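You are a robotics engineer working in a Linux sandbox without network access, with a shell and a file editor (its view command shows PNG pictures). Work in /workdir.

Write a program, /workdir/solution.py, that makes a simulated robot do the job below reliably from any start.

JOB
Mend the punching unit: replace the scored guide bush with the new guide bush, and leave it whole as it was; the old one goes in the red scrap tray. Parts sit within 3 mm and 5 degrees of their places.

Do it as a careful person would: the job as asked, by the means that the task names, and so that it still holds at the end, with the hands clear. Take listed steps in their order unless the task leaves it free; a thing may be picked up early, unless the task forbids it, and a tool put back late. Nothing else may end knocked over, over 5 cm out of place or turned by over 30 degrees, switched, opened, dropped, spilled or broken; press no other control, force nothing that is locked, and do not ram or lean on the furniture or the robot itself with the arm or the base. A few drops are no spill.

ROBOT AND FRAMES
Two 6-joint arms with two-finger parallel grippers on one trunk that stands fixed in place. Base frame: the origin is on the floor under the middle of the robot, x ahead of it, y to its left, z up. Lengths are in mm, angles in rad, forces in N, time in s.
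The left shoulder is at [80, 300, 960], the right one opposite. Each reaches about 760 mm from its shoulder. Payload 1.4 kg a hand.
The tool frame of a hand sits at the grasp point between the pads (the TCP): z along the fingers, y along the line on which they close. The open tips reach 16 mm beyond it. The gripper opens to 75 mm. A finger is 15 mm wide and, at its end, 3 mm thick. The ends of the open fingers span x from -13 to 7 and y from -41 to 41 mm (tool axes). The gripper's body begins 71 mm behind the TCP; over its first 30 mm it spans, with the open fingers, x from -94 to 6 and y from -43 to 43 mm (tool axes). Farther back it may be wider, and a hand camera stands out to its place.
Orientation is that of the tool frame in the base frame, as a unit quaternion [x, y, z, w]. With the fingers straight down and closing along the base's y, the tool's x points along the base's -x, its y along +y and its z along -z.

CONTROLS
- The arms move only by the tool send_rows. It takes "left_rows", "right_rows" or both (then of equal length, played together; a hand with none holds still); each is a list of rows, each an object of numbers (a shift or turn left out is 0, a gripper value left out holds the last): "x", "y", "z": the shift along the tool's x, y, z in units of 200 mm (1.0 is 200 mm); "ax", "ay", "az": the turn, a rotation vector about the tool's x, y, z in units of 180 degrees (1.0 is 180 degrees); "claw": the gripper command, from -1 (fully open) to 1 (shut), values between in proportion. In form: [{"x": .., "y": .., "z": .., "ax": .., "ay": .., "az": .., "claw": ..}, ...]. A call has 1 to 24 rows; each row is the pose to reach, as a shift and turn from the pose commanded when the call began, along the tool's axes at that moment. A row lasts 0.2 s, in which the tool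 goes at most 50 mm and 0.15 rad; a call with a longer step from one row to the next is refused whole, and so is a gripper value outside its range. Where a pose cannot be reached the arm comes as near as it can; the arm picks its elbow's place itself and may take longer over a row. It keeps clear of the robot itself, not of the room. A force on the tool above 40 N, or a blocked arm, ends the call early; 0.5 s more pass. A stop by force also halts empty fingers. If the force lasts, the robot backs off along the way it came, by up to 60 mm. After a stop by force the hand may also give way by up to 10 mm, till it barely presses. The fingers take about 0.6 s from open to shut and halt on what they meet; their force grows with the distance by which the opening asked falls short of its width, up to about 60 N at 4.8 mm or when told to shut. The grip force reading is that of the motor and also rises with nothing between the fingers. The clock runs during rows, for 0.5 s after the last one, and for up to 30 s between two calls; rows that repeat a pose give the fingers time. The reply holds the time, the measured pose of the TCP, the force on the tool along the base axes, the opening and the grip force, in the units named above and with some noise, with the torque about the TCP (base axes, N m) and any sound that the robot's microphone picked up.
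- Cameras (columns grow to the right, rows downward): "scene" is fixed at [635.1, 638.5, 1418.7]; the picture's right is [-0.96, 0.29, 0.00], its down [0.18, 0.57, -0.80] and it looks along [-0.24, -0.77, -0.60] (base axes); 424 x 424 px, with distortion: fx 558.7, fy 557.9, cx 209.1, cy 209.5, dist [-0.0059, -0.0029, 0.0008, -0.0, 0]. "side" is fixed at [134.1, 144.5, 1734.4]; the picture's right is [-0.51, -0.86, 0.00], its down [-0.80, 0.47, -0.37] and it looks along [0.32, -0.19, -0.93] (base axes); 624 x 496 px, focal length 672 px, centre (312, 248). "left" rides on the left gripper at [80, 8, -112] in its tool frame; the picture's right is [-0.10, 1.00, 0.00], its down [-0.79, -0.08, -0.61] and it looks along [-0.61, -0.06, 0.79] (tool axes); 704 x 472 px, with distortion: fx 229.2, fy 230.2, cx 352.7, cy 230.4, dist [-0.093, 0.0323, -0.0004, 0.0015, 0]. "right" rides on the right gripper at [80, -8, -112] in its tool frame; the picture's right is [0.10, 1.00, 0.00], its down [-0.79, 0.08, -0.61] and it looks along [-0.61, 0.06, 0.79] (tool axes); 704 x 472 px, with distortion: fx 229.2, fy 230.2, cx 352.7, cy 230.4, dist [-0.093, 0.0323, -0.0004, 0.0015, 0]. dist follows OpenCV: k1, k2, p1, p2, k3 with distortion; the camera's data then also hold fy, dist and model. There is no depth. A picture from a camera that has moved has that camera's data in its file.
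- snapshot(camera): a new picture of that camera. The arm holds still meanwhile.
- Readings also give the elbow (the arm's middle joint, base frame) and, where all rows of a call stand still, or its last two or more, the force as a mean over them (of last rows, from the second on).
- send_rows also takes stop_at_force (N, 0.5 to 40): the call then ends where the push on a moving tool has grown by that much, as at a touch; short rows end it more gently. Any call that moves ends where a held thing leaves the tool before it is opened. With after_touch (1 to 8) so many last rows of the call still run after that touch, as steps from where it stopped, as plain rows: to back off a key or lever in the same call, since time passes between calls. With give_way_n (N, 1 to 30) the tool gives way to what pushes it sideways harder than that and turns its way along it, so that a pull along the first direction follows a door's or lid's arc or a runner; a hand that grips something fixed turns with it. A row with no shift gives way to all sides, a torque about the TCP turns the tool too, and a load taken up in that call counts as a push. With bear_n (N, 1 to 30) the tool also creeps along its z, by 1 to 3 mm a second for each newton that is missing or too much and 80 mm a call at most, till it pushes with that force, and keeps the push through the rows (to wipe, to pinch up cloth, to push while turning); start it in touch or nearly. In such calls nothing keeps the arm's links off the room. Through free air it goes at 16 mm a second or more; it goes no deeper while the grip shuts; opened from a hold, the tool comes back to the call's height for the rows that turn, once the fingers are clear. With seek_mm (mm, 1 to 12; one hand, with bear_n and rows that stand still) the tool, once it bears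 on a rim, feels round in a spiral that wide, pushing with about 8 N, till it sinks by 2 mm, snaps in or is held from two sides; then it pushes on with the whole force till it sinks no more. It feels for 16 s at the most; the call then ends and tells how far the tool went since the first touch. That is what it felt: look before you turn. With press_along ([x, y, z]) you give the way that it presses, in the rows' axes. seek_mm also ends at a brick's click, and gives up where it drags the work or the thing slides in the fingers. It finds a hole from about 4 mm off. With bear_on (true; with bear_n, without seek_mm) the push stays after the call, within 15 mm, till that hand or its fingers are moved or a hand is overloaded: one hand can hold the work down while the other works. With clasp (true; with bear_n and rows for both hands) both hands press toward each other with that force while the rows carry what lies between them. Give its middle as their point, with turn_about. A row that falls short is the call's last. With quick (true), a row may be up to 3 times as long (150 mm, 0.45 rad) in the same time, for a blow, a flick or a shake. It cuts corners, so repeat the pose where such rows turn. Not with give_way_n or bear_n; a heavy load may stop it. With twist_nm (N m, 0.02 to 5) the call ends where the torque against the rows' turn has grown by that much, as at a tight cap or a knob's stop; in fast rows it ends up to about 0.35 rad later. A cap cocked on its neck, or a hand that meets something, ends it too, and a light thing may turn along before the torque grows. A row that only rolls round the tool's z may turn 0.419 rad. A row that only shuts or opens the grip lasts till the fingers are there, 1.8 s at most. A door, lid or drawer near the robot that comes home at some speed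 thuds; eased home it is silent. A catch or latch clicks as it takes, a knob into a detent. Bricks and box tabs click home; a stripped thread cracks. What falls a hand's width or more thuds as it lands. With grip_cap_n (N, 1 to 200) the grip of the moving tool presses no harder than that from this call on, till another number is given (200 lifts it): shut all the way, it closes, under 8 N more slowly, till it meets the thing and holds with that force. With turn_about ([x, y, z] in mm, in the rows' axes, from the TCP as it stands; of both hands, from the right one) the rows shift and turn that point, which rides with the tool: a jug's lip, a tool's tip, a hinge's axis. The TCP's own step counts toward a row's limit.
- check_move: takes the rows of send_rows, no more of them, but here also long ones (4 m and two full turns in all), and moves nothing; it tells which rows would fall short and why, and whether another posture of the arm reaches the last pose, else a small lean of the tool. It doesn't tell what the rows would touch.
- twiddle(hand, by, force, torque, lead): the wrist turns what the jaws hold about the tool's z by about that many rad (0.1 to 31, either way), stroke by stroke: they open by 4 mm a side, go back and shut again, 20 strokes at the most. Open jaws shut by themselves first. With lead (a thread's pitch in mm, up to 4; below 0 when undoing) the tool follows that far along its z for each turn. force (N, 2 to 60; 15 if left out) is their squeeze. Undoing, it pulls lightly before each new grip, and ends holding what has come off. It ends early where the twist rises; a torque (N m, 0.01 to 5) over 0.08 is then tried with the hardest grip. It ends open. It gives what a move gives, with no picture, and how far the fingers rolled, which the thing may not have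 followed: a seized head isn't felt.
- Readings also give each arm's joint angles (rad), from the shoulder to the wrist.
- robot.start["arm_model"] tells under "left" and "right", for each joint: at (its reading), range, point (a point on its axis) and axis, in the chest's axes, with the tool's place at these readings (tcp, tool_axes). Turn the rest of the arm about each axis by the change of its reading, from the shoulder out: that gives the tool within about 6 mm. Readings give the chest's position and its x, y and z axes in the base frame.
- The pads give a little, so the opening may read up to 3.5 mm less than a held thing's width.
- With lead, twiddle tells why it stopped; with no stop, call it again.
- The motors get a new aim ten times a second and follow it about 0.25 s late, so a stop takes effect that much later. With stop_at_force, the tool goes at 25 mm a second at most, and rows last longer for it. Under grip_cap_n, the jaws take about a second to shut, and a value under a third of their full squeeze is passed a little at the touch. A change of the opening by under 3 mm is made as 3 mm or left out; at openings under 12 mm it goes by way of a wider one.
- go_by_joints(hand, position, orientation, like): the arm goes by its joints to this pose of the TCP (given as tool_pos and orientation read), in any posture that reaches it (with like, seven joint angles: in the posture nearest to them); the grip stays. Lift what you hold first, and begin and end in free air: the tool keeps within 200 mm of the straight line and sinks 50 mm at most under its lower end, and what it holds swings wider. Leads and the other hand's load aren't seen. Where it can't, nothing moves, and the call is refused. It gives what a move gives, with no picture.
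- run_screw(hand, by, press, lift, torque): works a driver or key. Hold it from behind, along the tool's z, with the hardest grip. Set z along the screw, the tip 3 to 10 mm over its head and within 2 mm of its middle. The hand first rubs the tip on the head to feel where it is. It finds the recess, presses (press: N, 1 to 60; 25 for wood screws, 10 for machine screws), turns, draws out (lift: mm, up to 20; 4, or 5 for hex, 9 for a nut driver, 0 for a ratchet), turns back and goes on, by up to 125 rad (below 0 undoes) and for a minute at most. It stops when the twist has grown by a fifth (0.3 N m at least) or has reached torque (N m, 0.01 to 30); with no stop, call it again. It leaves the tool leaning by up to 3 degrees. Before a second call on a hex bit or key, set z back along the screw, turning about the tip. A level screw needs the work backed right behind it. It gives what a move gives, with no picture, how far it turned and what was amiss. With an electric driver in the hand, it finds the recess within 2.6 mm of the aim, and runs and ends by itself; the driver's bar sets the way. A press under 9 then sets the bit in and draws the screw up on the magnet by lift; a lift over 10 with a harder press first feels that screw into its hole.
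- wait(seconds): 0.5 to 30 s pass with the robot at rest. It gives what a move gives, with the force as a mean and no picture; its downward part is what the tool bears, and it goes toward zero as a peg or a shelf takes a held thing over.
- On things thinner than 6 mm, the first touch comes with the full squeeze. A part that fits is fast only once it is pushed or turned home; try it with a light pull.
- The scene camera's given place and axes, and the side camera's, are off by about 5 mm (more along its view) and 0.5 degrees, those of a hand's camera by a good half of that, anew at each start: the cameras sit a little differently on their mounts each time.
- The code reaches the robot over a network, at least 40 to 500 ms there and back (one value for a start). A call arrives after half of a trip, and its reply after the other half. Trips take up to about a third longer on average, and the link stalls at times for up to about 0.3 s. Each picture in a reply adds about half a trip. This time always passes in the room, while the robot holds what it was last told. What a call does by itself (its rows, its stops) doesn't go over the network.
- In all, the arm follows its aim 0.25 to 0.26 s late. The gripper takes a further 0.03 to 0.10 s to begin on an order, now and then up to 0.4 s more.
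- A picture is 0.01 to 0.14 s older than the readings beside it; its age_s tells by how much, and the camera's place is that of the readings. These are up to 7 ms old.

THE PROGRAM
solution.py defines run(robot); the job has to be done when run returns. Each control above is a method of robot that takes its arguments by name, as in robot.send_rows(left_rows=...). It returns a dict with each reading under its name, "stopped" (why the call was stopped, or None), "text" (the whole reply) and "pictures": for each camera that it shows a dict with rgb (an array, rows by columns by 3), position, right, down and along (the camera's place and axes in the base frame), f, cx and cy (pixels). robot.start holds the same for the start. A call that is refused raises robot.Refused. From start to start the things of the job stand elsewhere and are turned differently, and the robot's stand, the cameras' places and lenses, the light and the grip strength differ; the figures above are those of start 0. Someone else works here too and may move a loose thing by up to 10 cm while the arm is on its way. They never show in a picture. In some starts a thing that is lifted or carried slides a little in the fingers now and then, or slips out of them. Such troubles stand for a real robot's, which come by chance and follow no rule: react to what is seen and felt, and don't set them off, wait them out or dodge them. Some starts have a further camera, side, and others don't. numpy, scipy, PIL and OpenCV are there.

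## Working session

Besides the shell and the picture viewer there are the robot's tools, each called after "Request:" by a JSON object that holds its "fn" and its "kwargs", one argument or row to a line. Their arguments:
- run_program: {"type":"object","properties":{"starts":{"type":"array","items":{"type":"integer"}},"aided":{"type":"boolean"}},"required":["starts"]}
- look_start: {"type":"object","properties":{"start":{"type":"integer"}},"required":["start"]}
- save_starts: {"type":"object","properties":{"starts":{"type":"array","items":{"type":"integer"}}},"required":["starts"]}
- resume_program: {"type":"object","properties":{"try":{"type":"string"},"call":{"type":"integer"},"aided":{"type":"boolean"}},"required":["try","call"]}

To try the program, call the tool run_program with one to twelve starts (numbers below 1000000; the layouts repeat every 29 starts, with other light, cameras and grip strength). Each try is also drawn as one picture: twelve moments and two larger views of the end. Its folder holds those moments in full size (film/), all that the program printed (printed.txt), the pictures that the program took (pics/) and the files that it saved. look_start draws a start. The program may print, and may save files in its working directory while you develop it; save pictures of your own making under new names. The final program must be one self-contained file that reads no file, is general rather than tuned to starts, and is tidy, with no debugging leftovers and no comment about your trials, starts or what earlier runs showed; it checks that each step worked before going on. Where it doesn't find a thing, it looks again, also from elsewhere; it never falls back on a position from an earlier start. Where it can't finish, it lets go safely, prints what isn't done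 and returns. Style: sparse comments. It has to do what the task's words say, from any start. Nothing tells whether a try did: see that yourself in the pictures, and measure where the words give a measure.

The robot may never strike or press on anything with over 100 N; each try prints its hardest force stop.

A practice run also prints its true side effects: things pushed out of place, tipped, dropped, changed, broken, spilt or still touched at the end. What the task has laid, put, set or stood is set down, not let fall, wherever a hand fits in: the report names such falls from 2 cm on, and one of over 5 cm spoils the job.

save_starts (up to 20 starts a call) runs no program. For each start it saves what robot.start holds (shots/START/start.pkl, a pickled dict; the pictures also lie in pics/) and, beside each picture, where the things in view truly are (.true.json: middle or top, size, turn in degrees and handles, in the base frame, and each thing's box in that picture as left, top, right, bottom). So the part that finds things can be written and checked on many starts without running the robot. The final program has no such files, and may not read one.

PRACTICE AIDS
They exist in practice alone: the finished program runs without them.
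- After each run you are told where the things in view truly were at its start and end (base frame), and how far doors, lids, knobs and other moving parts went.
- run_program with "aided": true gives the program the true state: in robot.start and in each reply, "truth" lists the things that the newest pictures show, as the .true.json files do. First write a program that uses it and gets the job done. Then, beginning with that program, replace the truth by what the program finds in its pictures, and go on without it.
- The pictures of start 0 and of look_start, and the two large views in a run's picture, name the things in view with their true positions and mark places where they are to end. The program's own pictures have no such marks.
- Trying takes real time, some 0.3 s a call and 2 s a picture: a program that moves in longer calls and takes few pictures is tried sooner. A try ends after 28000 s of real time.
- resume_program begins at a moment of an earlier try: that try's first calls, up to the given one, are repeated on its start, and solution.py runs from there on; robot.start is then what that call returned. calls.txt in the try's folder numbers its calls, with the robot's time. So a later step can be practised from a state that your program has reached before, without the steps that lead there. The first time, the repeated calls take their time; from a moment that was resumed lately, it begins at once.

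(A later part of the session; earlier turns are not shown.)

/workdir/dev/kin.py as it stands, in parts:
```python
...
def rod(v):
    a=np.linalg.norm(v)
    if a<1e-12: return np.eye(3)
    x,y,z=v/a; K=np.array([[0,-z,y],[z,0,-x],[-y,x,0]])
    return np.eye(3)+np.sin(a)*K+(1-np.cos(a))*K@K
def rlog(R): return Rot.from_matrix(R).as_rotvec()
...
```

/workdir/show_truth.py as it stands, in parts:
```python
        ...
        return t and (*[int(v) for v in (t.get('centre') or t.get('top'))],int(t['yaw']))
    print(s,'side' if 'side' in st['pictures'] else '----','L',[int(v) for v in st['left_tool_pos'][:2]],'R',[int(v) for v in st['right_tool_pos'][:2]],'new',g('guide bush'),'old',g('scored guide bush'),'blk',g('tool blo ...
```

```bash
cd /workdir; python3 - <<'E'
import pickle,numpy as np
for s in (1,7):
    log,steps=pickle.load(open(f'runs/005_start{s}/log.pkl','rb'))
    for tag,r,cp,cR in steps:
        x=[l for l in r['text'].split('\n') if not (l.startswith(('left_','right_','chest','clock','right joints')))]
        if x: print(s,tag,x)
E
grep step runs/005_start0/printed.txt | head -32 | cut -d' ' -f4- | sed 's/gap 74.9//; s/rot.*f \[/f [/' 
```

```text
1 v9 ['right hand out of reach, approached as far as the arm can: row 3 (row 3: the arm would meet the other arm; short by 8.0 mm and 0.017 rad)']
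7 v9 ['right hand out of reach, approached as far as the arm can: row 2 (row 2: the arm would meet the other arm; short by 9.0 mm and 0.017 rad)']
[ 442. -110.  930.] err [-1.2 -2.7 -4.9] f [ 1.6  1.5 -1.1]  q [0.461, 0.463, 0.0, 1.468, 0.883, 1.604, 0.101] t 31.5
[ 444. -110.  930.] err [-2.7 -2.5 -4.6] f [-1.7 -1.  -1.6]  q [0.459, 0.463, 0.0, 1.464, 0.883, 1.604, 0.101] t 32.4
[ 446. -110.  930.] err [-4.6 -2.5 -4.5] f [-1.9 -1.1 -1.3]  q [0.459, 0.463, 0.0, 1.464, 0.883, 1.604, 0.101] t 33.3
[ 448. -110.  930.] err [-2.6 -0.5 -0.1] f [-5.2 -2.8 -3.3]  q [0.459, 0.463, 0.0, 1.449, 0.883, 1.604, 0.101] t 34.1
[ 446. -110.  930.] err [-0.4 -0.1  0.7] f [-0.6 -1.1 -0.1]  q [0.461, 0.463, 0.0, 1.447, 0.883, 1.604, 0.101] t 35.2
[ 444. -110.  930.] err [ 1.3 -0.1  0.5] f [2.3 1.3 1.2]  q [0.461, 0.463, 0.0, 1.449, 0.883, 1.604, 0.101] t 36.0
[ 442. -110.  930.] err [ 1.3 -0.5 -1.6] f [4.  0.1 0.6]  q [0.463, 0.463, 0.0, 1.456, 0.883, 1.606, 0.103] t 36.9
[ 440. -110.  930.] err [ 0.  -0.5 -4.5] f [3.5 0.9 1.1]  q [0.466, 0.461, 0.0, 1.466, 0.883, 1.606, 0.106] t 37.8
[ 438. -110.  930.] err [-0.4 -1.2 -4.5] f [ 2.8  1.  -0.1]  q [0.466, 0.454, 0.0, 1.478, 0.881, 1.606, 0.108] t 38.8
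[ 436. -110.  930.] err [-0.6 -1.2 -4.6] f [5.2 2.2 1.2]  q [0.469, 0.447, 0.0, 1.489, 0.88, 1.607, 0.11] t 39.7
[ 434. -110.  930.] err [ 0.3 -1.3 -4.8] f [3.6 1.6 2. ]  q [0.469, 0.443, 0.0, 1.494, 0.876, 1.607, 0.11] t 40.5
[ 432. -110.  930.] err [ 0.4 -1.  -5. ] f [6.  2.  0.5]  q [0.473, 0.435, 0.0, 1.506, 0.873, 1.607, 0.113] t 41.4
[ 434. -110.  930.] err [-1.5 -1.1 -5.4] f [ 1.7 -0.1  0.8]  q [0.473, 0.436, 0.0, 1.504, 0.873, 1.607, 0.113] t 42.6
[ 436. -110.  930.] err [-3.2 -1.5 -5.3] f [-0.3 -0.3 -1.8]  q [0.471, 0.436, 0.0, 1.504, 0.873, 1.607, 0.112] t 43.5
[ 438. -110.  930.] err [-3.1 -0.8 -2.9] f [-1.3 -1.5 -1.3]  q [0.471, 0.436, 0.0, 1.496, 0.873, 1.607, 0.112] t 44.3
[ 440. -110.  930.] err [-2.6  0.3 -0.1] f [-1.4 -1.5 -0.7]  q [0.469, 0.438, 0.0, 1.485, 0.873, 1.607, 0.112] t 45.2
[ 440. -108.  930.] err [-2.6 -0.4  0.1] f [-3.6 -2.9 -2.2]  q [0.473, 0.438, 0.0, 1.485, 0.873, 1.607, 0.113] t 46.3
[ 440. -106.  930.] err [-0.7 -1.2  2.3] f [-1.5 -2.1 -1. ]  q [0.473, 0.438, 0.0, 1.475, 0.873, 1.607, 0.113] t 47.1
[ 440. -104.  930.] err [-0.3 -1.   2.3] f [-2.6 -1.8 -0.4]  q [0.478, 0.443, 0.0, 1.471, 0.873, 1.611, 0.119] t 47.9
[ 440. -102.  930.] err [-0.8 -1.3  2.4] f [-1.5 -1.5 -0.2]  q [0.482, 0.445, 0.0, 1.468, 0.873, 1.611, 0.122] t 48.8
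[ 440. -104.  930.] err [-0.6  0.4  2.5] f [-1.8 -1.2  0.1]  q [0.482, 0.445, 0.0, 1.468, 0.873, 1.611, 0.122] t 49.8
[ 440. -106.  930.] err [-0.2  1.9  2.3] f [0.9 0.6 0.5]  q [0.48, 0.443, 0.0, 1.468, 0.873, 1.611, 0.122] t 50.7
[ 440. -108.  930.] err [0.4 2.9 2.3] f [1.  0.2 0.1]  q [0.476, 0.443, 0.0, 1.468, 0.873, 1.611, 0.12] t 51.5
[ 440. -110.  930.] err [0.4 4.6 2.2] f [1.  0.9 0.5]  q [0.476, 0.443, 0.0, 1.47, 0.873, 1.611, 0.12] t 52.6
[ 440. -112.  930.] err [0.2 3.8 0.8] f [2.  1.3 0.5]  q [0.471, 0.443, 0.0, 1.475, 0.873, 1.611, 0.119] t 53.7
[ 440. -114.  930.] err [0.2 3.9 0.1] f [4.4 3.8 2.2]  q [0.466, 0.443, 0.0, 1.478, 0.873, 1.611, 0.117] t 54.5
[ 440. -116.  930.] err [-0.7  2.6 -2.1] f [2.6 1.9 0.1]  q [0.461, 0.443, 0.0, 1.485, 0.873, 1.611, 0.112] t 55.4
[ 440. -118.  930.] err [-1.   2.1 -3.2] f [3.4 1.1 0.6]  q [0.457, 0.443, 0.0, 1.491, 0.873, 1.609, 0.106] t 56.2
[ 440. -116.  930.] err [-1.1  0.3 -3.3] f [1.9 1.1 0.6]  q [0.457, 0.443, 0.0, 1.491, 0.873, 1.611, 0.108] t 57.3
[ 440. -114.  930.] err [-1.4 -0.3 -3.8] f [ 0.3 -0.2  0.2]  q [0.461, 0.443, 0.0, 1.491, 0.873, 1.611, 0.108] t 58.1
[ 440. -112.  930.] err [-1.8 -1.7 -3.6] f [-0.8 -1.  -0.6]  q [0.463, 0.443, 0.0, 1.489, 0.873, 1.611, 0.108] t 59.0
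[ 440. -110.  930.] err [-1.7 -2.9 -3.1] f [-2.  -1.8 -2.4]  q [0.464, 0.443, 0.0, 1.489, 0.873, 1.611, 0.11] t 59.8
```

```bash
cd /workdir
python3 - <<'E'
import pickle,numpy as np
from PIL import Image
rows=[]
for s,ii in ((0,(2,6)),(1,(2,5)),(3,(3,12)),(7,(2,7))):
    log,steps=pickle.load(open(f'runs/005_start{s}/log.pkl','rb'))
    rows.append(np.hstack([log[i][1]['pictures']['right']['rgb'][::-1,::-1][100:] for i in ii]))
Image.fromarray(np.vstack(rows)).save('/tmp/a.png')
E
```

```text
(no output)
```

View /tmp/a.png

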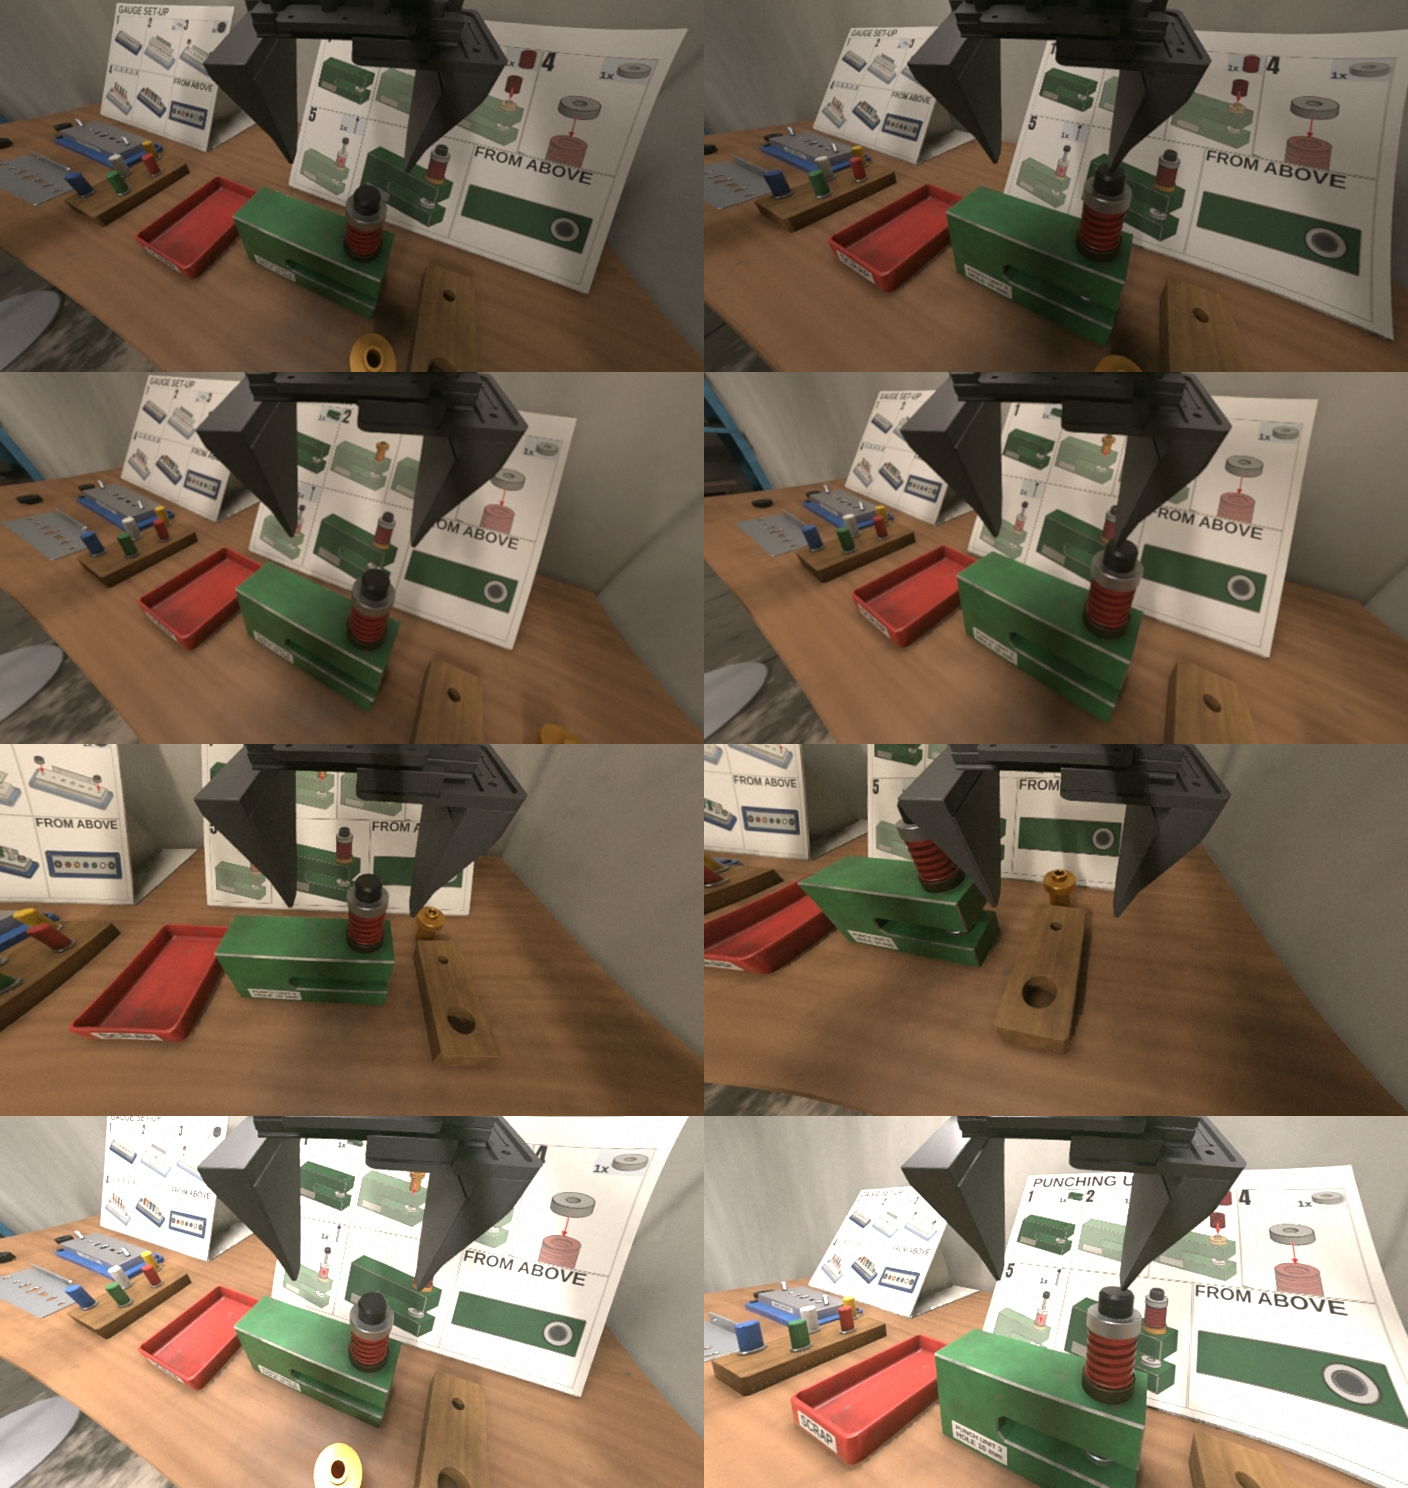

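```bash
cd /workdir; python3 - <<'E'
import pickle,numpy as np,cv2
from PIL import Image
rows=[]
for s,i,box in ((7,7,(215,280,465,472)),(1,5,(240,260,490,452)),(0,6,(230,255,480,447)),(3,12,(85,170,335,362))):
    log,steps=pickle.load(open(f'runs/005_start{s}/log.pkl','rb'))
    im=log[i][1]['pictures']['right']['rgb'][::-1,::-1][box[1]:box[3],box[0]:box[2]]
    rows.append(cv2.resize(im,None,fx=4,fy=4,interpolation=cv2.INTER_CUBIC))
Image.fromarray(np.vstack([np.hstack(rows[:2]),np.hstack(rows[2:])])).save('/tmp/a.png')
E
```

```text
(no output)
```

View /tmp/a.png

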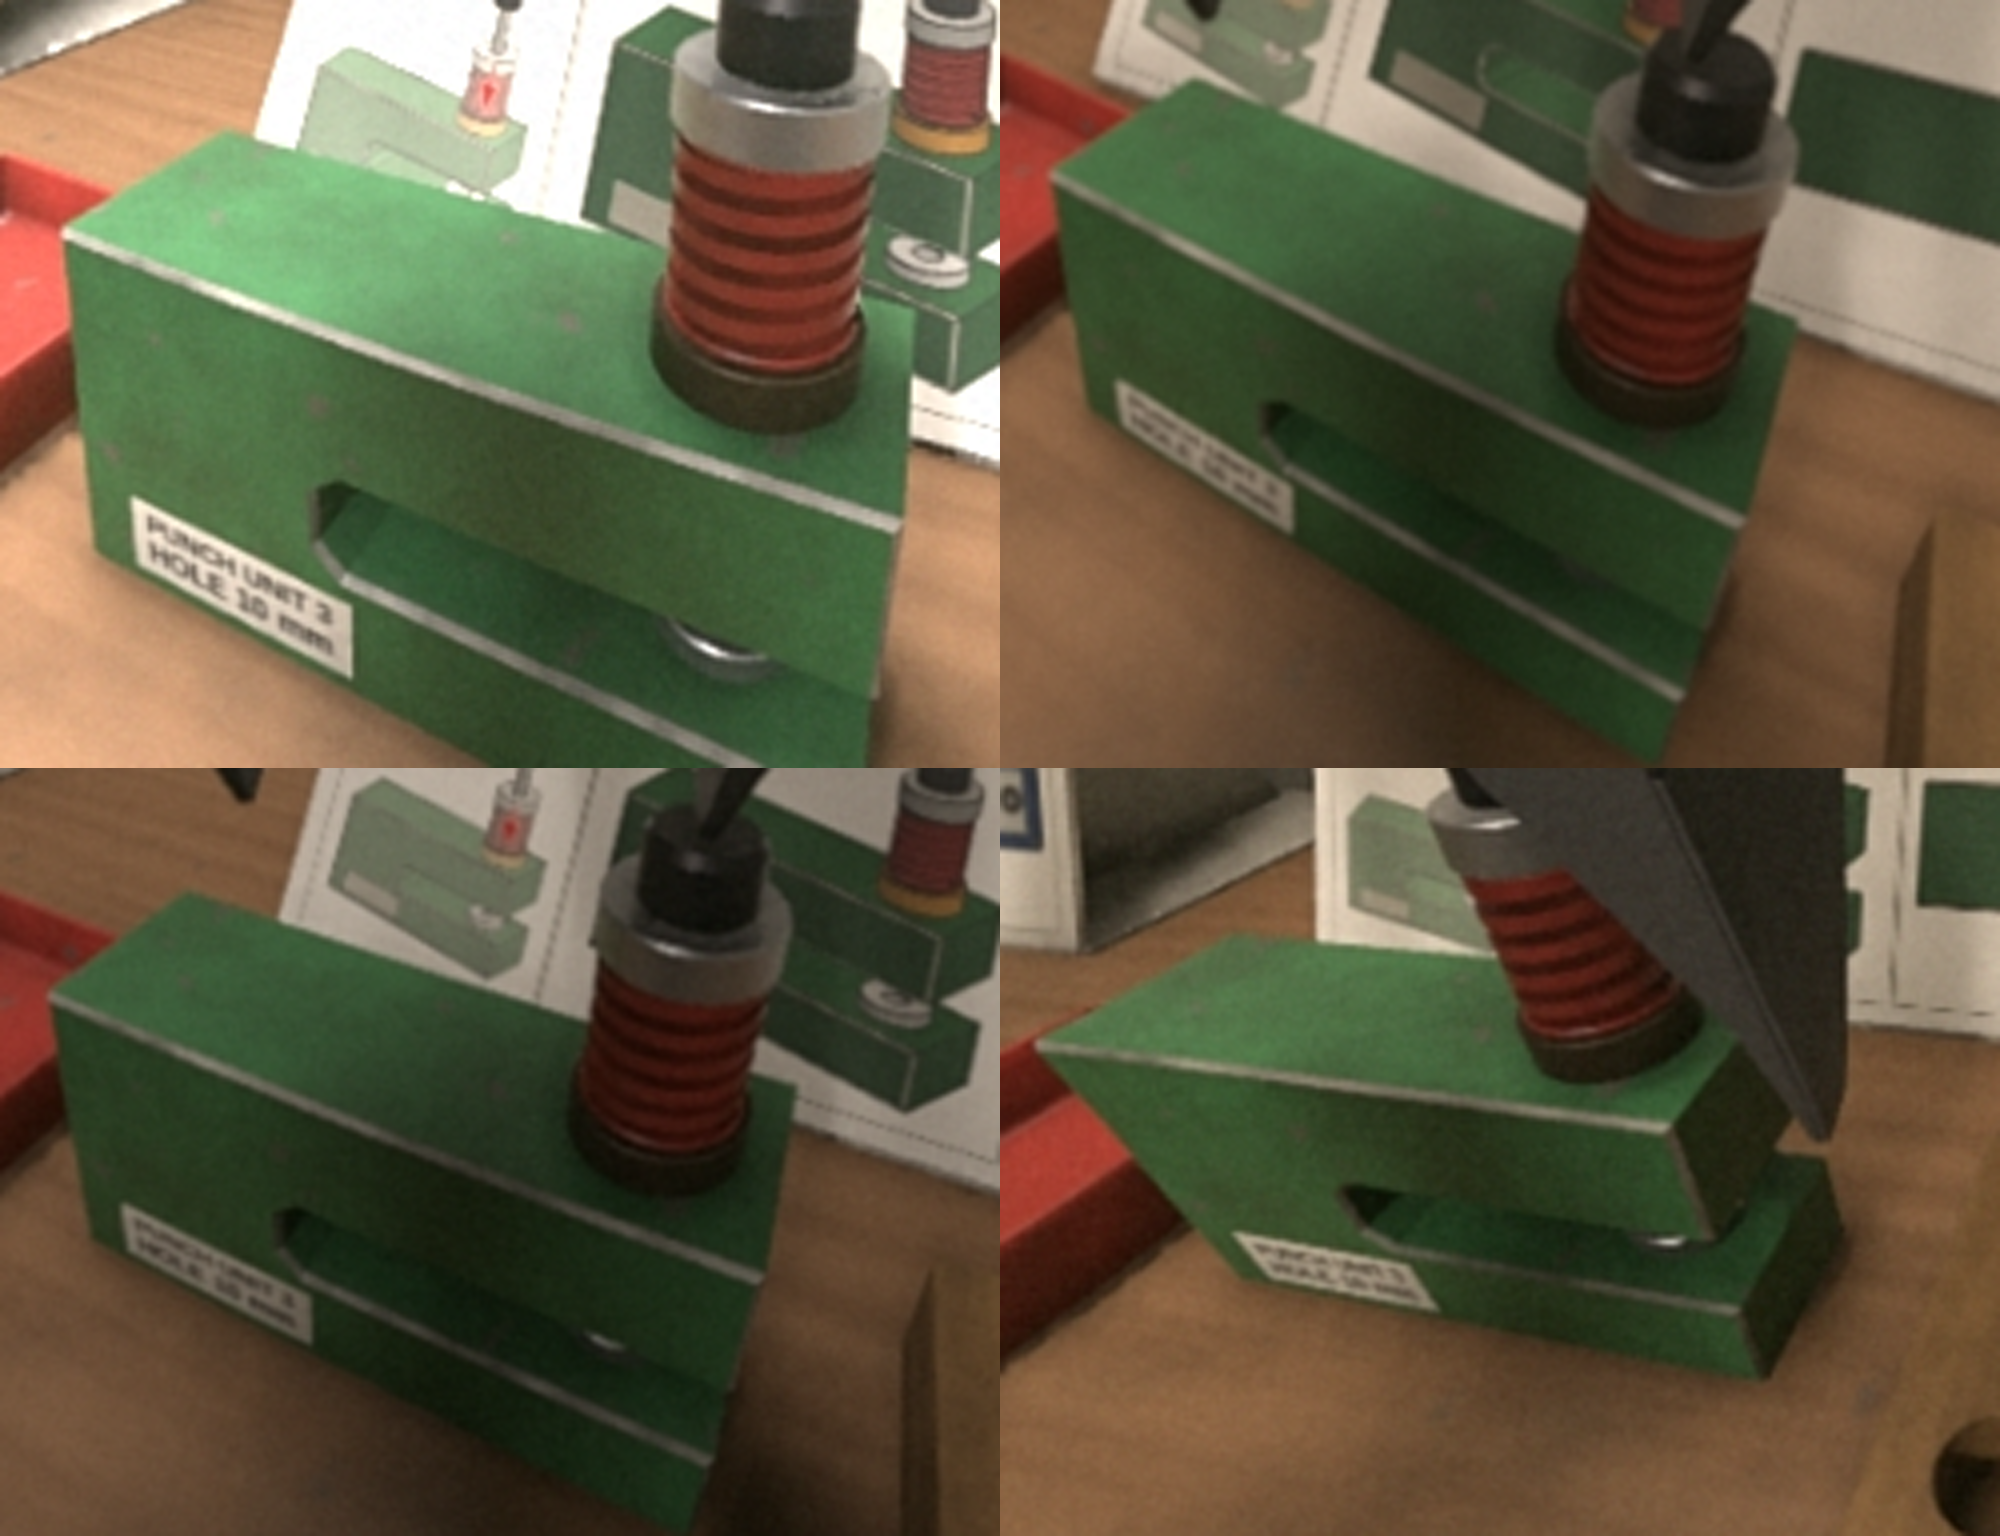

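```bash
cd /workdir; cat > dev/vis0.py <<'E'
import numpy as np, cv2
from kin import rod, rlog
class View:
    def __init__(s,pic):
        s.img=pic['rgb'].astype(np.float32)
        s.R=np.column_stack([pic['right'],pic['down'],pic['along']]).astype(float)
        U,_,Vt=np.linalg.svd(s.R); s.R=U@Vt
        s.t=np.array(pic['position'],float)
        s.f=np.array([pic['f'],pic.get('fy',pic['f'])]); s.c=np.array([pic['cx'],pic['cy']])
        s.d=np.array(pic.get('dist',np.zeros(5)),float)
    def px(s,Q):
        x=Q[...,0]/Q[...,2]; y=Q[...,1]/Q[...,2]; r=x*x+y*y; k1,k2,p1,p2,k3=s.d
        g=1+r*(k1+r*(k2+r*k3))
        return np.stack([x*g+2*p1*x*y+p2*(r+2*x*x),y*g+p1*(r+2*y*y)+2*p2*x*y],-1)*s.f+s.c
    def proj(s,P,R=None,t=None):
        return s.px((P-(s.t if t is None else t))@(s.R if R is None else R))
def sample(img,uv):
    return cv2.remap(img,uv[...,0].astype(np.float32),uv[...,1].astype(np.float32),cv2.INTER_LINEAR,borderMode=cv2.BORDER_REPLICATE)
def seg(a,b,step=3,trim=2):
    a=np.array(a,float);b=np.array(b,float);L=np.linalg.norm(b-a);n=max(2,int((L-2*trim)/step))
    return a+(b-a)*np.linspace(trim/L,1-trim/L,n)[:,None]
E
cat > dev/an1.py <<'E'
import sys,pickle; sys.path.insert(0,'/workdir/dev')
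from vis0 import *
from PIL import Image
np.set_printoptions(precision=2,suppress=True,linewidth=170)
# unit frame: x away from label side, y from nose to back (base-like when yaw=-90), z up, origin stack axis on table
G=dict(b=1.5,back=137,nose=-26,slot=26.,slotend=66.,lab0=70.,lab1=127.,labz0=4.,labz1=22.)
def edges(g=G):
    b=g['b'];B=g['back'];N=g['nose'];E=[]
    # (a,b,inward dir,kind)
    E.append(([26-b,N,82],[26-b,B,82],[-1,0,0],0))
    E.append(([-26+b,B,82],[26-b,B,82],[0,-1,0],0))
    E.append(([-26+b,N,82],[26-b,N,82],[0,1,0],0))
    E.append(([-26,B-b,b],[-26,B-b,82-b],[0,-1,0],0))
    E.append(([-26,N+b,b],[-26,B-b,b],[0,0,1],0))
    E.append(([-26,N+b,46],[-26,N+b,80],[0,1,0],0))
    E.append(([-26,N+b,2],[-26,N+b,22],[0,1,0],0))
    E.append(([-26+b/2,N,82-b/2],[-26+b/2,B,82-b/2],[0,0,1],1))
    P=[];D=[];K=[];I=[]
    for i,(a,c,d,k) in enumerate(E):
        p=seg(a,c); P.append(p); T=np.array(c,float)-a; T/=np.linalg.norm(T)
        D.append(np.tile(np.r_[T,d],(len(p),1))); K+=[k]*len(p); I+=[i]*len(p)
    D=np.vstack(D)
    return np.vstack(P),D[:,:3],D[:,3:],np.array(K),np.array(I)
def normals(v,P,T,D,R,t):
    uv=v.proj(P,R,t); tt=v.proj(P+T*.5,R,t)-uv; tt/=np.linalg.norm(tt,axis=1)[:,None]
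    n=np.stack([-tt[:,1],tt[:,0]],1); dd=v.proj(P+D*.5,R,t)-uv
    n*=np.sign((n*dd).sum(1))[:,None]
    return uv,n,tt
def hidden(P,t):
    d=t-P; s=np.clip(-(P[:,:2]*d[:,:2]).sum(1)/(d[:,:2]**2).sum(1),0,1); Q=P+d*s[:,None]
    return (np.linalg.norm(Q[:,:2],axis=1)<21)&(Q[:,2]>80)&(Q[:,2]<160)
def fit(v,O,R,t,coarse=True):
    P,T,D,K,I=edges(); t=t-O
    im=v.img; lum=cv2.GaussianBlur(im.sum(2),(0,0),1)
    gr=(im[...,1]-im[...,0]); grn=np.clip(cv2.GaussianBlur(gr,(0,0),1)/(lum+20)*3,0,0.3)/0.3
    if coarse:
        gb=cv2.GaussianBlur(grn,(0,0),2); best=(-1e9,)
        m=(K==0)&~hidden(P,t)
        for rz in np.radians([-6,-3,0,3,6]):
          for sc in (-20,-10,0,10,20):
            R1=R@rod(np.array([0,0,rz])); t1=t+(t-[0,55,50])/np.linalg.norm(t-[0,55,50])*sc
            uv,n,_=normals(v,P[m],T[m],D[m],R1,t1)
            sh=np.mgrid[-50:51:2,-50:51:2].reshape(2,-1).T
            a=uv[None]+sh[:,None]
            S=(sample(gb,a+3*n)-sample(gb,a-3*n)).mean(1); k=S.argmax()
            if S[k]>best[0]: best=(S[k],uv+sh[k],R1,t1,n)
        _,tg,R,t,n=best
        for it in range(4): R,t,_=gn(v,P[m],tg,n,np.ones(m.sum()),R,t,1e3)
    for reach in (8,5,3,2,2,2):
        uv,n,tt=normals(v,P,T,D,R,t)
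        s=np.arange(-reach-3,reach+3.01,.5)
        a=uv[:,None]+s[None,:,None]*n[:,None]
        pr=sum(sample(gr,a+k*tt[:,None]) for k in (-1.5,0,1.5))/3
        L=sample(lum,a).mean(1)+20
        step=np.zeros_like(pr); step[:,2:-2]=pr[:,4:]+pr[:,3:-1]-pr[:,1:-3]-pr[:,:-4]
        val=np.zeros_like(pr); val[:,5:-5]=pr[:,10:]+pr[:,:-10]-2*pr[:,5:-5]
        resp=np.where(K[:,None]==0,step,val)/L[:,None]*3
        rr=resp.copy(); rr[:,np.abs(s)>reach]=-9
        k=rr.argmax(1); i=np.arange(len(k)); y0,y1,y2=resp[i,k-1],resp[i,k],resp[i,k+1]
        off=s[k]+.5*np.clip((y0-y2)/(2*(y0-2*y1+y2)-1e-9),-1,1)
        w=np.clip(y1/.3,0,1)*(y1>.08)*~hidden(P,t)*(uv[:,0]>5)*(uv[:,0]<698)*(uv[:,1]>5)*(uv[:,1]<466)
        for _ in range(3): R,t,res=gn(v,P,uv+off[:,None]*n,n,w,R,t,max(.5,reach/4))
    return R,t+O,res,w,I,uv+off[:,None]*n
def gn(v,P,tg,n,w,R,t,c):
    f=lambda x:((v.proj(P,rod(x[3:])@R,t+x[:3])-tg)*n).sum(1)
    r=f(np.zeros(6)); h=np.array([.01]*3+[1e-4]*3)
    Jm=np.stack([(f(np.eye(6)[k]*h[k])-r)/h[k] for k in range(6)],1)
    W=w/(1+(r/c)**2)
    H=Jm.T@(Jm*W[:,None])+np.diag([1e-3]*3+[10]*3)
    x=-np.linalg.solve(H,Jm.T@(W*r))
    return rod(x[3:])@R,t+x[:3],r
if __name__=='__main__':
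  out={}
  for s in (0,1,3,7):
    log,steps=pickle.load(open(f'/workdir/runs/005_start{s}/log.pkl','rb')); ims=[]; out[s]=[]; RES=[]
    for tag,r,last,cp,cR in log:
        v=View(r['pictures']['right']); O=np.array([483,-122,740.])
        R,t,res,w,I,pts=fit(v,O,v.R,v.t)
        dR=R@v.R.T; tcp=np.array(last['right_tool_pos']); 
        e=t+dR@(tcp-v.t)-tcp
        good=(w>0)&(abs(res)<1)
        if s in (0,7) and tag[0]=='v': print(s,tag,'tcp err',e,'rot',np.degrees(rlog(dR)),'n',good.sum(),'rms',res[good].std().round(2))
        RES.append([res[good&(I==k)].mean() if (good&(I==k)).sum()>2 else np.nan for k in range(8)])
        out[s].append((tag,R,t,v.R,v.t,last,good.sum()))
        im=cv2.resize(v.img.astype(np.uint8),None,fx=1,fy=1)
        for p,g in zip(pts,good): cv2.circle(im,tuple(p.round().astype(int)),0,(255,255,0) if g else (255,0,255),-1)
        ims.append(im[:300,130:630][::-1,::-1])
    print(np.nanmean(RES,0))
    Image.fromarray(np.vstack([np.hstack(ims[k*4:k*4+4]) for k in range(4)])).save(f'/tmp/f{s}.png')
  pickle.dump(out,open('/tmp/poses.pkl','wb'))
E
python3 dev/an1.py
```

```text
0 v0 tcp err [-4.08 -5.5   2.75] rot [ 0.29  0.55 -2.46] n 211 rms 0.24
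0 v1 tcp err [-6.73 -4.31  0.86] rot [ 0.9   0.63 -1.99] n 209 rms 0.23
0 v2 tcp err [-6.11 -2.98  2.38] rot [ 0.28  0.48 -2.25] n 205 rms 0.24
0 v3 tcp err [-5.68 -3.4   1.75] rot [ 0.32  0.12 -2.36] n 209 rms 0.26
0 v4 tcp err [-4.6  -6.66  1.58] rot [ 0.13  0.85 -2.24] n 205 rms 0.22
0 v5 tcp err [-6.76 -2.69  2.36] rot [ 0.53  0.26 -2.03] n 209 rms 0.25
0 v6 tcp err [-6.32 -4.13  3.57] rot [ 0.41 -0.1  -2.2 ] n 210 rms 0.25
0 v7 tcp err [-5.98 -5.49  0.09] rot [ 0.91  0.29 -2.09] n 187 rms 0.26
0 v8 tcp err [-2.55 -9.37  5.32] rot [-0.2  -0.55 -2.62] n 201 rms 0.28
0 v9 tcp err [-3.45 -7.49  1.19] rot [-0.62 -0.02 -2.67] n 200 rms 0.25
0 v10 tcp err [-7.07 -1.46  1.45] rot [ 0.02 -0.33 -2.19] n 206 rms 0.22
0 v11 tcp err [-6.72 -1.33  3.  ] rot [ 0.18  0.27 -2.33] n 199 rms 0.2
0 v12 tcp err [-6.56 -0.91  2.94] rot [ 0.39  0.4  -2.3 ] n 182 rms 0.22
0 v13 tcp err [-5.98 -0.09  2.54] rot [ 0.53  0.45 -2.24] n 174 rms 0.22
0 v14 tcp err [-6.38 -2.53  1.35] rot [ 0.74  1.23 -2.13] n 196 rms 0.26
0 v15 tcp err [-5.2  -5.19  1.7 ] rot [ 0.46  0.58 -2.31] n 206 rms 0.27
0 v16 tcp err [-4.97 -5.51  1.32] rot [ 0.61  0.64 -2.33] n 206 rms 0.27
0 v17 tcp err [-5.52 -4.89  1.6 ] rot [ 0.61  0.57 -2.24] n 207 rms 0.23
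[ 0.02 -0.02 -0.04  0.    0.09 -0.    0.1  -0.01]
[-0.05  0.05  0.    0.    0.1  -0.01  0.21 -0.03]
[-0.01 -0.02 -0.01  0.02  0.1  -0.09  0.18 -0.01]
7 v0 tcp err [ 1.81 -3.76 -7.35] rot [ 0.62  3.09 -2.75] n 213 rms 0.23
7 v1 tcp err [ 1.18 -1.23 -9.55] rot [ 1.19  3.31 -1.98] n 210 rms 0.21
7 v2 tcp err [ 0.73 -0.58 -7.97] rot [ 0.87  3.13 -2.38] n 207 rms 0.22
7 v3 tcp err [ 3.48 -4.13 -8.84] rot [ 0.62  2.74 -2.58] n 209 rms 0.27
7 v4 tcp err [-0.62 -3.5  -8.91] rot [ 0.72  3.65 -2.35] n 204 rms 0.24
7 v5 tcp err [ 2.08 -0.22 -7.82] rot [ 0.99  2.84 -1.75] n 210 rms 0.25
7 v6 tcp err [ 3.1  -2.17 -6.58] rot [ 0.59  2.56 -1.9 ] n 210 rms 0.25
7 v7 tcp err [ 5.05 -1.58 -9.8 ] rot [ 0.63  2.67 -1.44] n 182 rms 0.24
7 v8 tcp err [ 3.32 -9.88 -5.92] rot [-0.14  2.25 -2.84] n 200 rms 0.23
7 v9 tcp err [ 0.92 -4.48 -8.92] rot [-0.89  2.69 -2.7 ] n 200 rms 0.3
7 v10 tcp err [ 2.75 -3.5  -8.72] rot [ 0.17  2.26 -2.25] n 200 rms 0.26
7 v11 tcp err [ 1.41  2.9  -6.8 ] rot [ 1.26  2.78 -2.58] n 191 rms 0.24
7 v12 tcp err [ 0.83  3.42 -5.63] rot [ 1.44  2.61 -2.57] n 198 rms 0.22
7 v13 tcp err [ 1.51  6.39 -6.98] rot [ 2.14  2.52 -2.57] n 197 rms 0.24
7 v14 tcp err [ 0.76  7.67 -6.91] rot [ 2.7   3.38 -2.2 ] n 189 rms 0.22
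7 v15 tcp err [ 1.34 -1.07 -6.38] rot [ 0.8   3.05 -2.71] n 206 rms 0.24
7 v16 tcp err [ 2.13 -2.06 -8.59] rot [ 1.36  3.2  -2.49] n 206 rms 0.23
7 v17 tcp err [ 0.83 -1.44 -7.58] rot [ 0.84  3.17 -2.78] n 204 rms 0.23
[-0.04  0.06 -0.03 -0.04  0.1  -0.    0.25 -0.01]
```

View /tmp/f0.png

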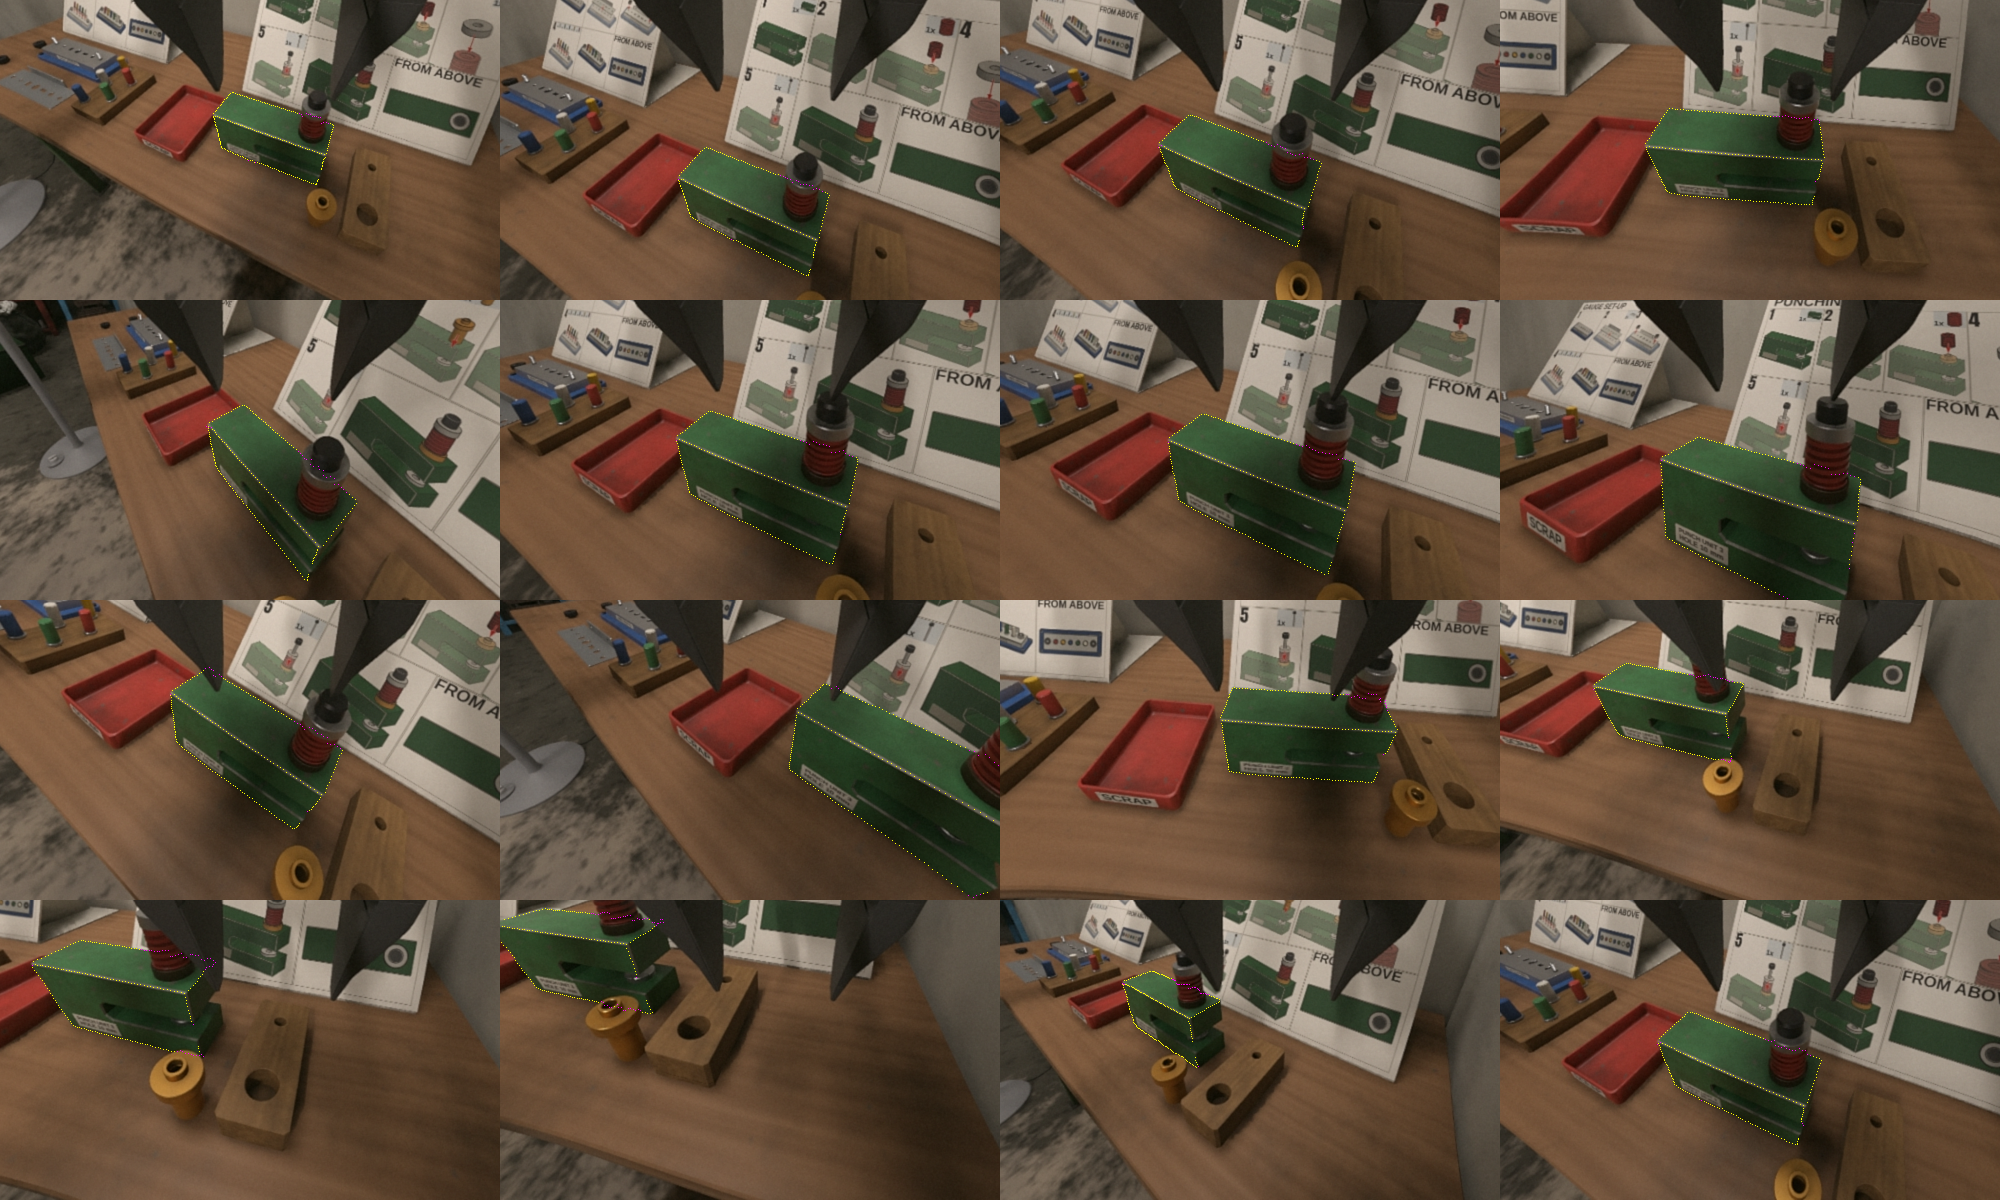

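```bash
cd /workdir; cat > dev/an2.py <<'E'
import sys,pickle; sys.path.insert(0,'/workdir/dev')
from vis0 import *; from kin import *
from scipy.optimize import least_squares
np.set_printoptions(precision=2,suppress=True,linewidth=170)
out=pickle.load(open('/tmp/poses.pkl','rb'))
for s,L in out.items():
    st=pickle.load(open(f'/workdir/shots/{s}/start.pkl','rb')); K=Kin(st['arm_model']['right'])
    D=[]
    for tag,R,t,R0,t0,last,n in L:
        q=np.array(last['right_joint angles'])[J]; p,Rt,Jc,P,A=K.fk(q,True)
        tau=np.array([np.cross(A[i],p-P[i])[2] for i in range(6)])/400
        D.append((R,t,R0,t0,P,A,tau))
    def res(x,mode):
        o=[]
        for R,t,R0,t0,P,A,tau in D:
            dq=x[:6]+(x[12:18]*tau if mode else 0)
            R1,t1=R0,t0
            t1=t1+R1@x[6:9]; R1=R1@rod(x[9:12])
            for i in range(5,-1,-1):
                Q=rod(A[i]*dq[i]); t1=P[i]+Q@(t1-P[i]); R1=Q@R1
            if mode>1: t1=t1+x[18:21]
            c=np.array([483,-100,822.])
            e=(R1@R.T@(c-t)+t1)-c
            o.append(np.r_[e/.3,np.degrees(rlog(R1@R.T))/.15])
        return np.array(o)
    for mode in (0,1,2):
        sig=np.r_[[.05]*6,[2]*3,[.004]*3,[.02]*6,[5]*3]
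        r=least_squares(lambda x:np.r_[res(x,mode).ravel(),x/sig],np.zeros(21))
        e=res(r.x,mode)*np.r_[[.3]*3,[.15]*3]
        print(s,mode,'dq',np.degrees(r.x[:6]),'cam',r.x[6:9],np.degrees(r.x[9:12]),'flex',np.degrees(r.x[12:18]),r.x[18:],'rms',np.sqrt((e**2).mean(0)))
    if s in(0,): print(np.c_[e][:30])
E
python3 dev/an2.py
```

```text
0 0 dq [-0.24 -0.81  0.55  0.53  0.19  2.04] cam [-0.83 -2.05 -2.16] [ 0.02 -0.06  0.06] flex [0. 0. 0. 0. 0. 0.] [0. 0. 0.] rms [0.84 1.55 0.92 0.26 0.25 0.14]
0 1 dq [ 0.   -1.07  0.49 -0.07  0.52  2.21] cam [-2.1  -1.3  -4.06] [0.54 0.11 0.23] flex [-0.   -0.28 -0.32  0.66 11.45  0.8 ] [0. 0. 0.] rms [0.66 1.3  0.81 0.24 0.2  0.13]
0 2 dq [ 0.62 -2.53  2.95 -0.51  0.72  2.78] cam [-1.71 -2.74 -6.21] [0.51 0.13 0.24] flex [ 0.   -0.93  1.46 -0.57 10.55  0.65] [ 7.92 -1.94  0.21] rms [0.67 1.02 0.88 0.25 0.21 0.12]
[[-0.87  0.23  0.03 -0.06 -0.23  0.16]
 [ 1.74 -1.04  0.78 -0.34 -0.09 -0.25]
 [ 0.74 -0.89 -0.16  0.1   0.02 -0.03]
 [ 0.22  1.17  0.73  0.15 -0.09  0.06]
 [ 0.64 -0.07  0.74 -0.09  0.04  0.01]
 [ 0.43 -1.66 -1.37  0.2   0.44 -0.12]
 [ 0.05 -0.48 -2.99  0.37  0.63 -0.02]
 [ 0.52  0.9  -1.12  0.44  0.39  0.1 ]
 [-1.34  1.98 -1.48 -0.14  0.2   0.09]
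 [-0.35  1.28 -0.34  0.72  0.53  0.35]
 [ 1.29 -1.42  0.24  0.49  0.29 -0.09]
 [ 0.27 -1.23 -0.86  0.23  0.    0.02]
 [-0.05 -1.27 -0.69  0.01  0.03  0.01]
 [-0.87 -1.16 -0.84 -0.13  0.09 -0.03]
 [ 0.71  1.27 -0.42  0.19 -0.28  0.23]
 [-0.18  0.98  0.48 -0.07 -0.03  0.04]
 [ 0.07  0.9   0.89 -0.23 -0.09  0.07]
 [ 0.22  0.37  0.6  -0.23 -0.03 -0.03]
 [-0.31  0.47  0.2  -0.18 -0.03 -0.02]
 [-0.43  0.44  1.04 -0.17 -0.11 -0.02]
 [-0.32  0.6   0.48 -0.1  -0.04  0.01]
 [ 0.02 -0.95  0.46 -0.25 -0.02 -0.25]
 [-0.9   0.65  0.35 -0.28 -0.04 -0.12]
 [ 0.6  -1.54  0.04 -0.07 -0.03 -0.23]
 [ 0.69 -1.67  0.8  -0.   -0.04 -0.08]
 [-0.7   0.62  0.55 -0.16 -0.05 -0.  ]
 [-0.48  0.55  0.44 -0.06 -0.09  0.05]
 [-0.42  0.5   0.44 -0.08 -0.1   0.08]
 [-0.53  0.35  0.28 -0.11 -0.01  0.01]
 [-0.48  0.11  0.68 -0.16 -0.08 -0.03]]
1 0 dq [ 1.34 -0.84  1.16 -2.11  2.48 -1.39] cam [ 0.56 -0.4  -1.09] [-0.4   0.82  0.58] flex [0. 0. 0. 0. 0. 0.] [0. 0. 0.] rms [0.97 0.98 1.83 0.58 1.07 0.25]
1 1 dq [ 1.53 -2.59  3.78 -2.79  2.9  -1.23] cam [-0.32  1.04 -0.92] [-0.04  1.07  0.78] flex [ 0.   -1.37  2.71 -0.6   1.87 -0.04] [0. 0. 0.] rms [0.87 1.   1.67 0.53 1.06 0.23]
1 2 dq [ 1.11 -2.51  2.94 -2.19  3.09 -1.59] cam [-3.23  2.83 -2.27] [-0.15  1.26  1.01] flex [-0.   -1.46  2.38  0.35  1.86 -0.07] [-3.17  5.47 -4.22] rms [0.74 0.98 1.68 0.53 1.04 0.2 ]
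3 0 dq [-2.34  0.51 -0.78  3.49 -3.16  2.37] cam [-0.5  -0.49  9.72] [ 0.23 -0.08 -0.11] flex [0. 0. 0. 0. 0. 0.] [0. 0. 0.] rms [1.04 2.24 1.17 0.31 0.27 0.21]
3 1 dq [-2.15  1.07 -2.41  3.05 -2.98  2.51] cam [-1.54 -0.24  7.63] [ 0.76  0.   -0.01] flex [-0.    0.49 -2.36  2.05 13.59  0.77] [0. 0. 0.] rms [0.89 1.94 1.07 0.27 0.21 0.19]
3 2 dq [-0.69 -1.88  2.87  1.81 -2.83  3.85] cam [ 1.08 -3.02  3.41] [ 0.8  -0.11 -0.15] flex [ 0.   -0.73  1.28 -0.42 12.76  0.49] [17.11 -7.93  0.45] rms [0.73 1.23 1.15 0.29 0.24 0.13]
7 0 dq [-1.66  0.81 -1.27  3.33 -1.86  1.61] cam [ 4.77 -0.48 10.96] [-0.36 -0.15 -0.3 ] flex [0. 0. 0. 0. 0. 0.] [0. 0. 0.] rms [0.9  2.23 1.14 0.25 0.3  0.19]
7 1 dq [-1.6   1.19 -2.81  3.03 -1.86  1.63] cam [ 4.52 -0.11  9.91] [-0.01 -0.12 -0.28] flex [-0.    0.44 -2.48  2.33 10.79  1.15] [0. 0. 0.] rms [0.77 2.07 1.01 0.22 0.27 0.18]
7 2 dq [-0.2  -2.49  3.04  2.29 -1.25  2.86] cam [ 3.76 -2.92  3.55] [0.   0.1  0.01] flex [ 0.   -1.29  2.37 -1.06 11.41  0.42] [17.61 -2.93 -3.27] rms [0.63 1.2  1.07 0.23 0.26 0.15]
```

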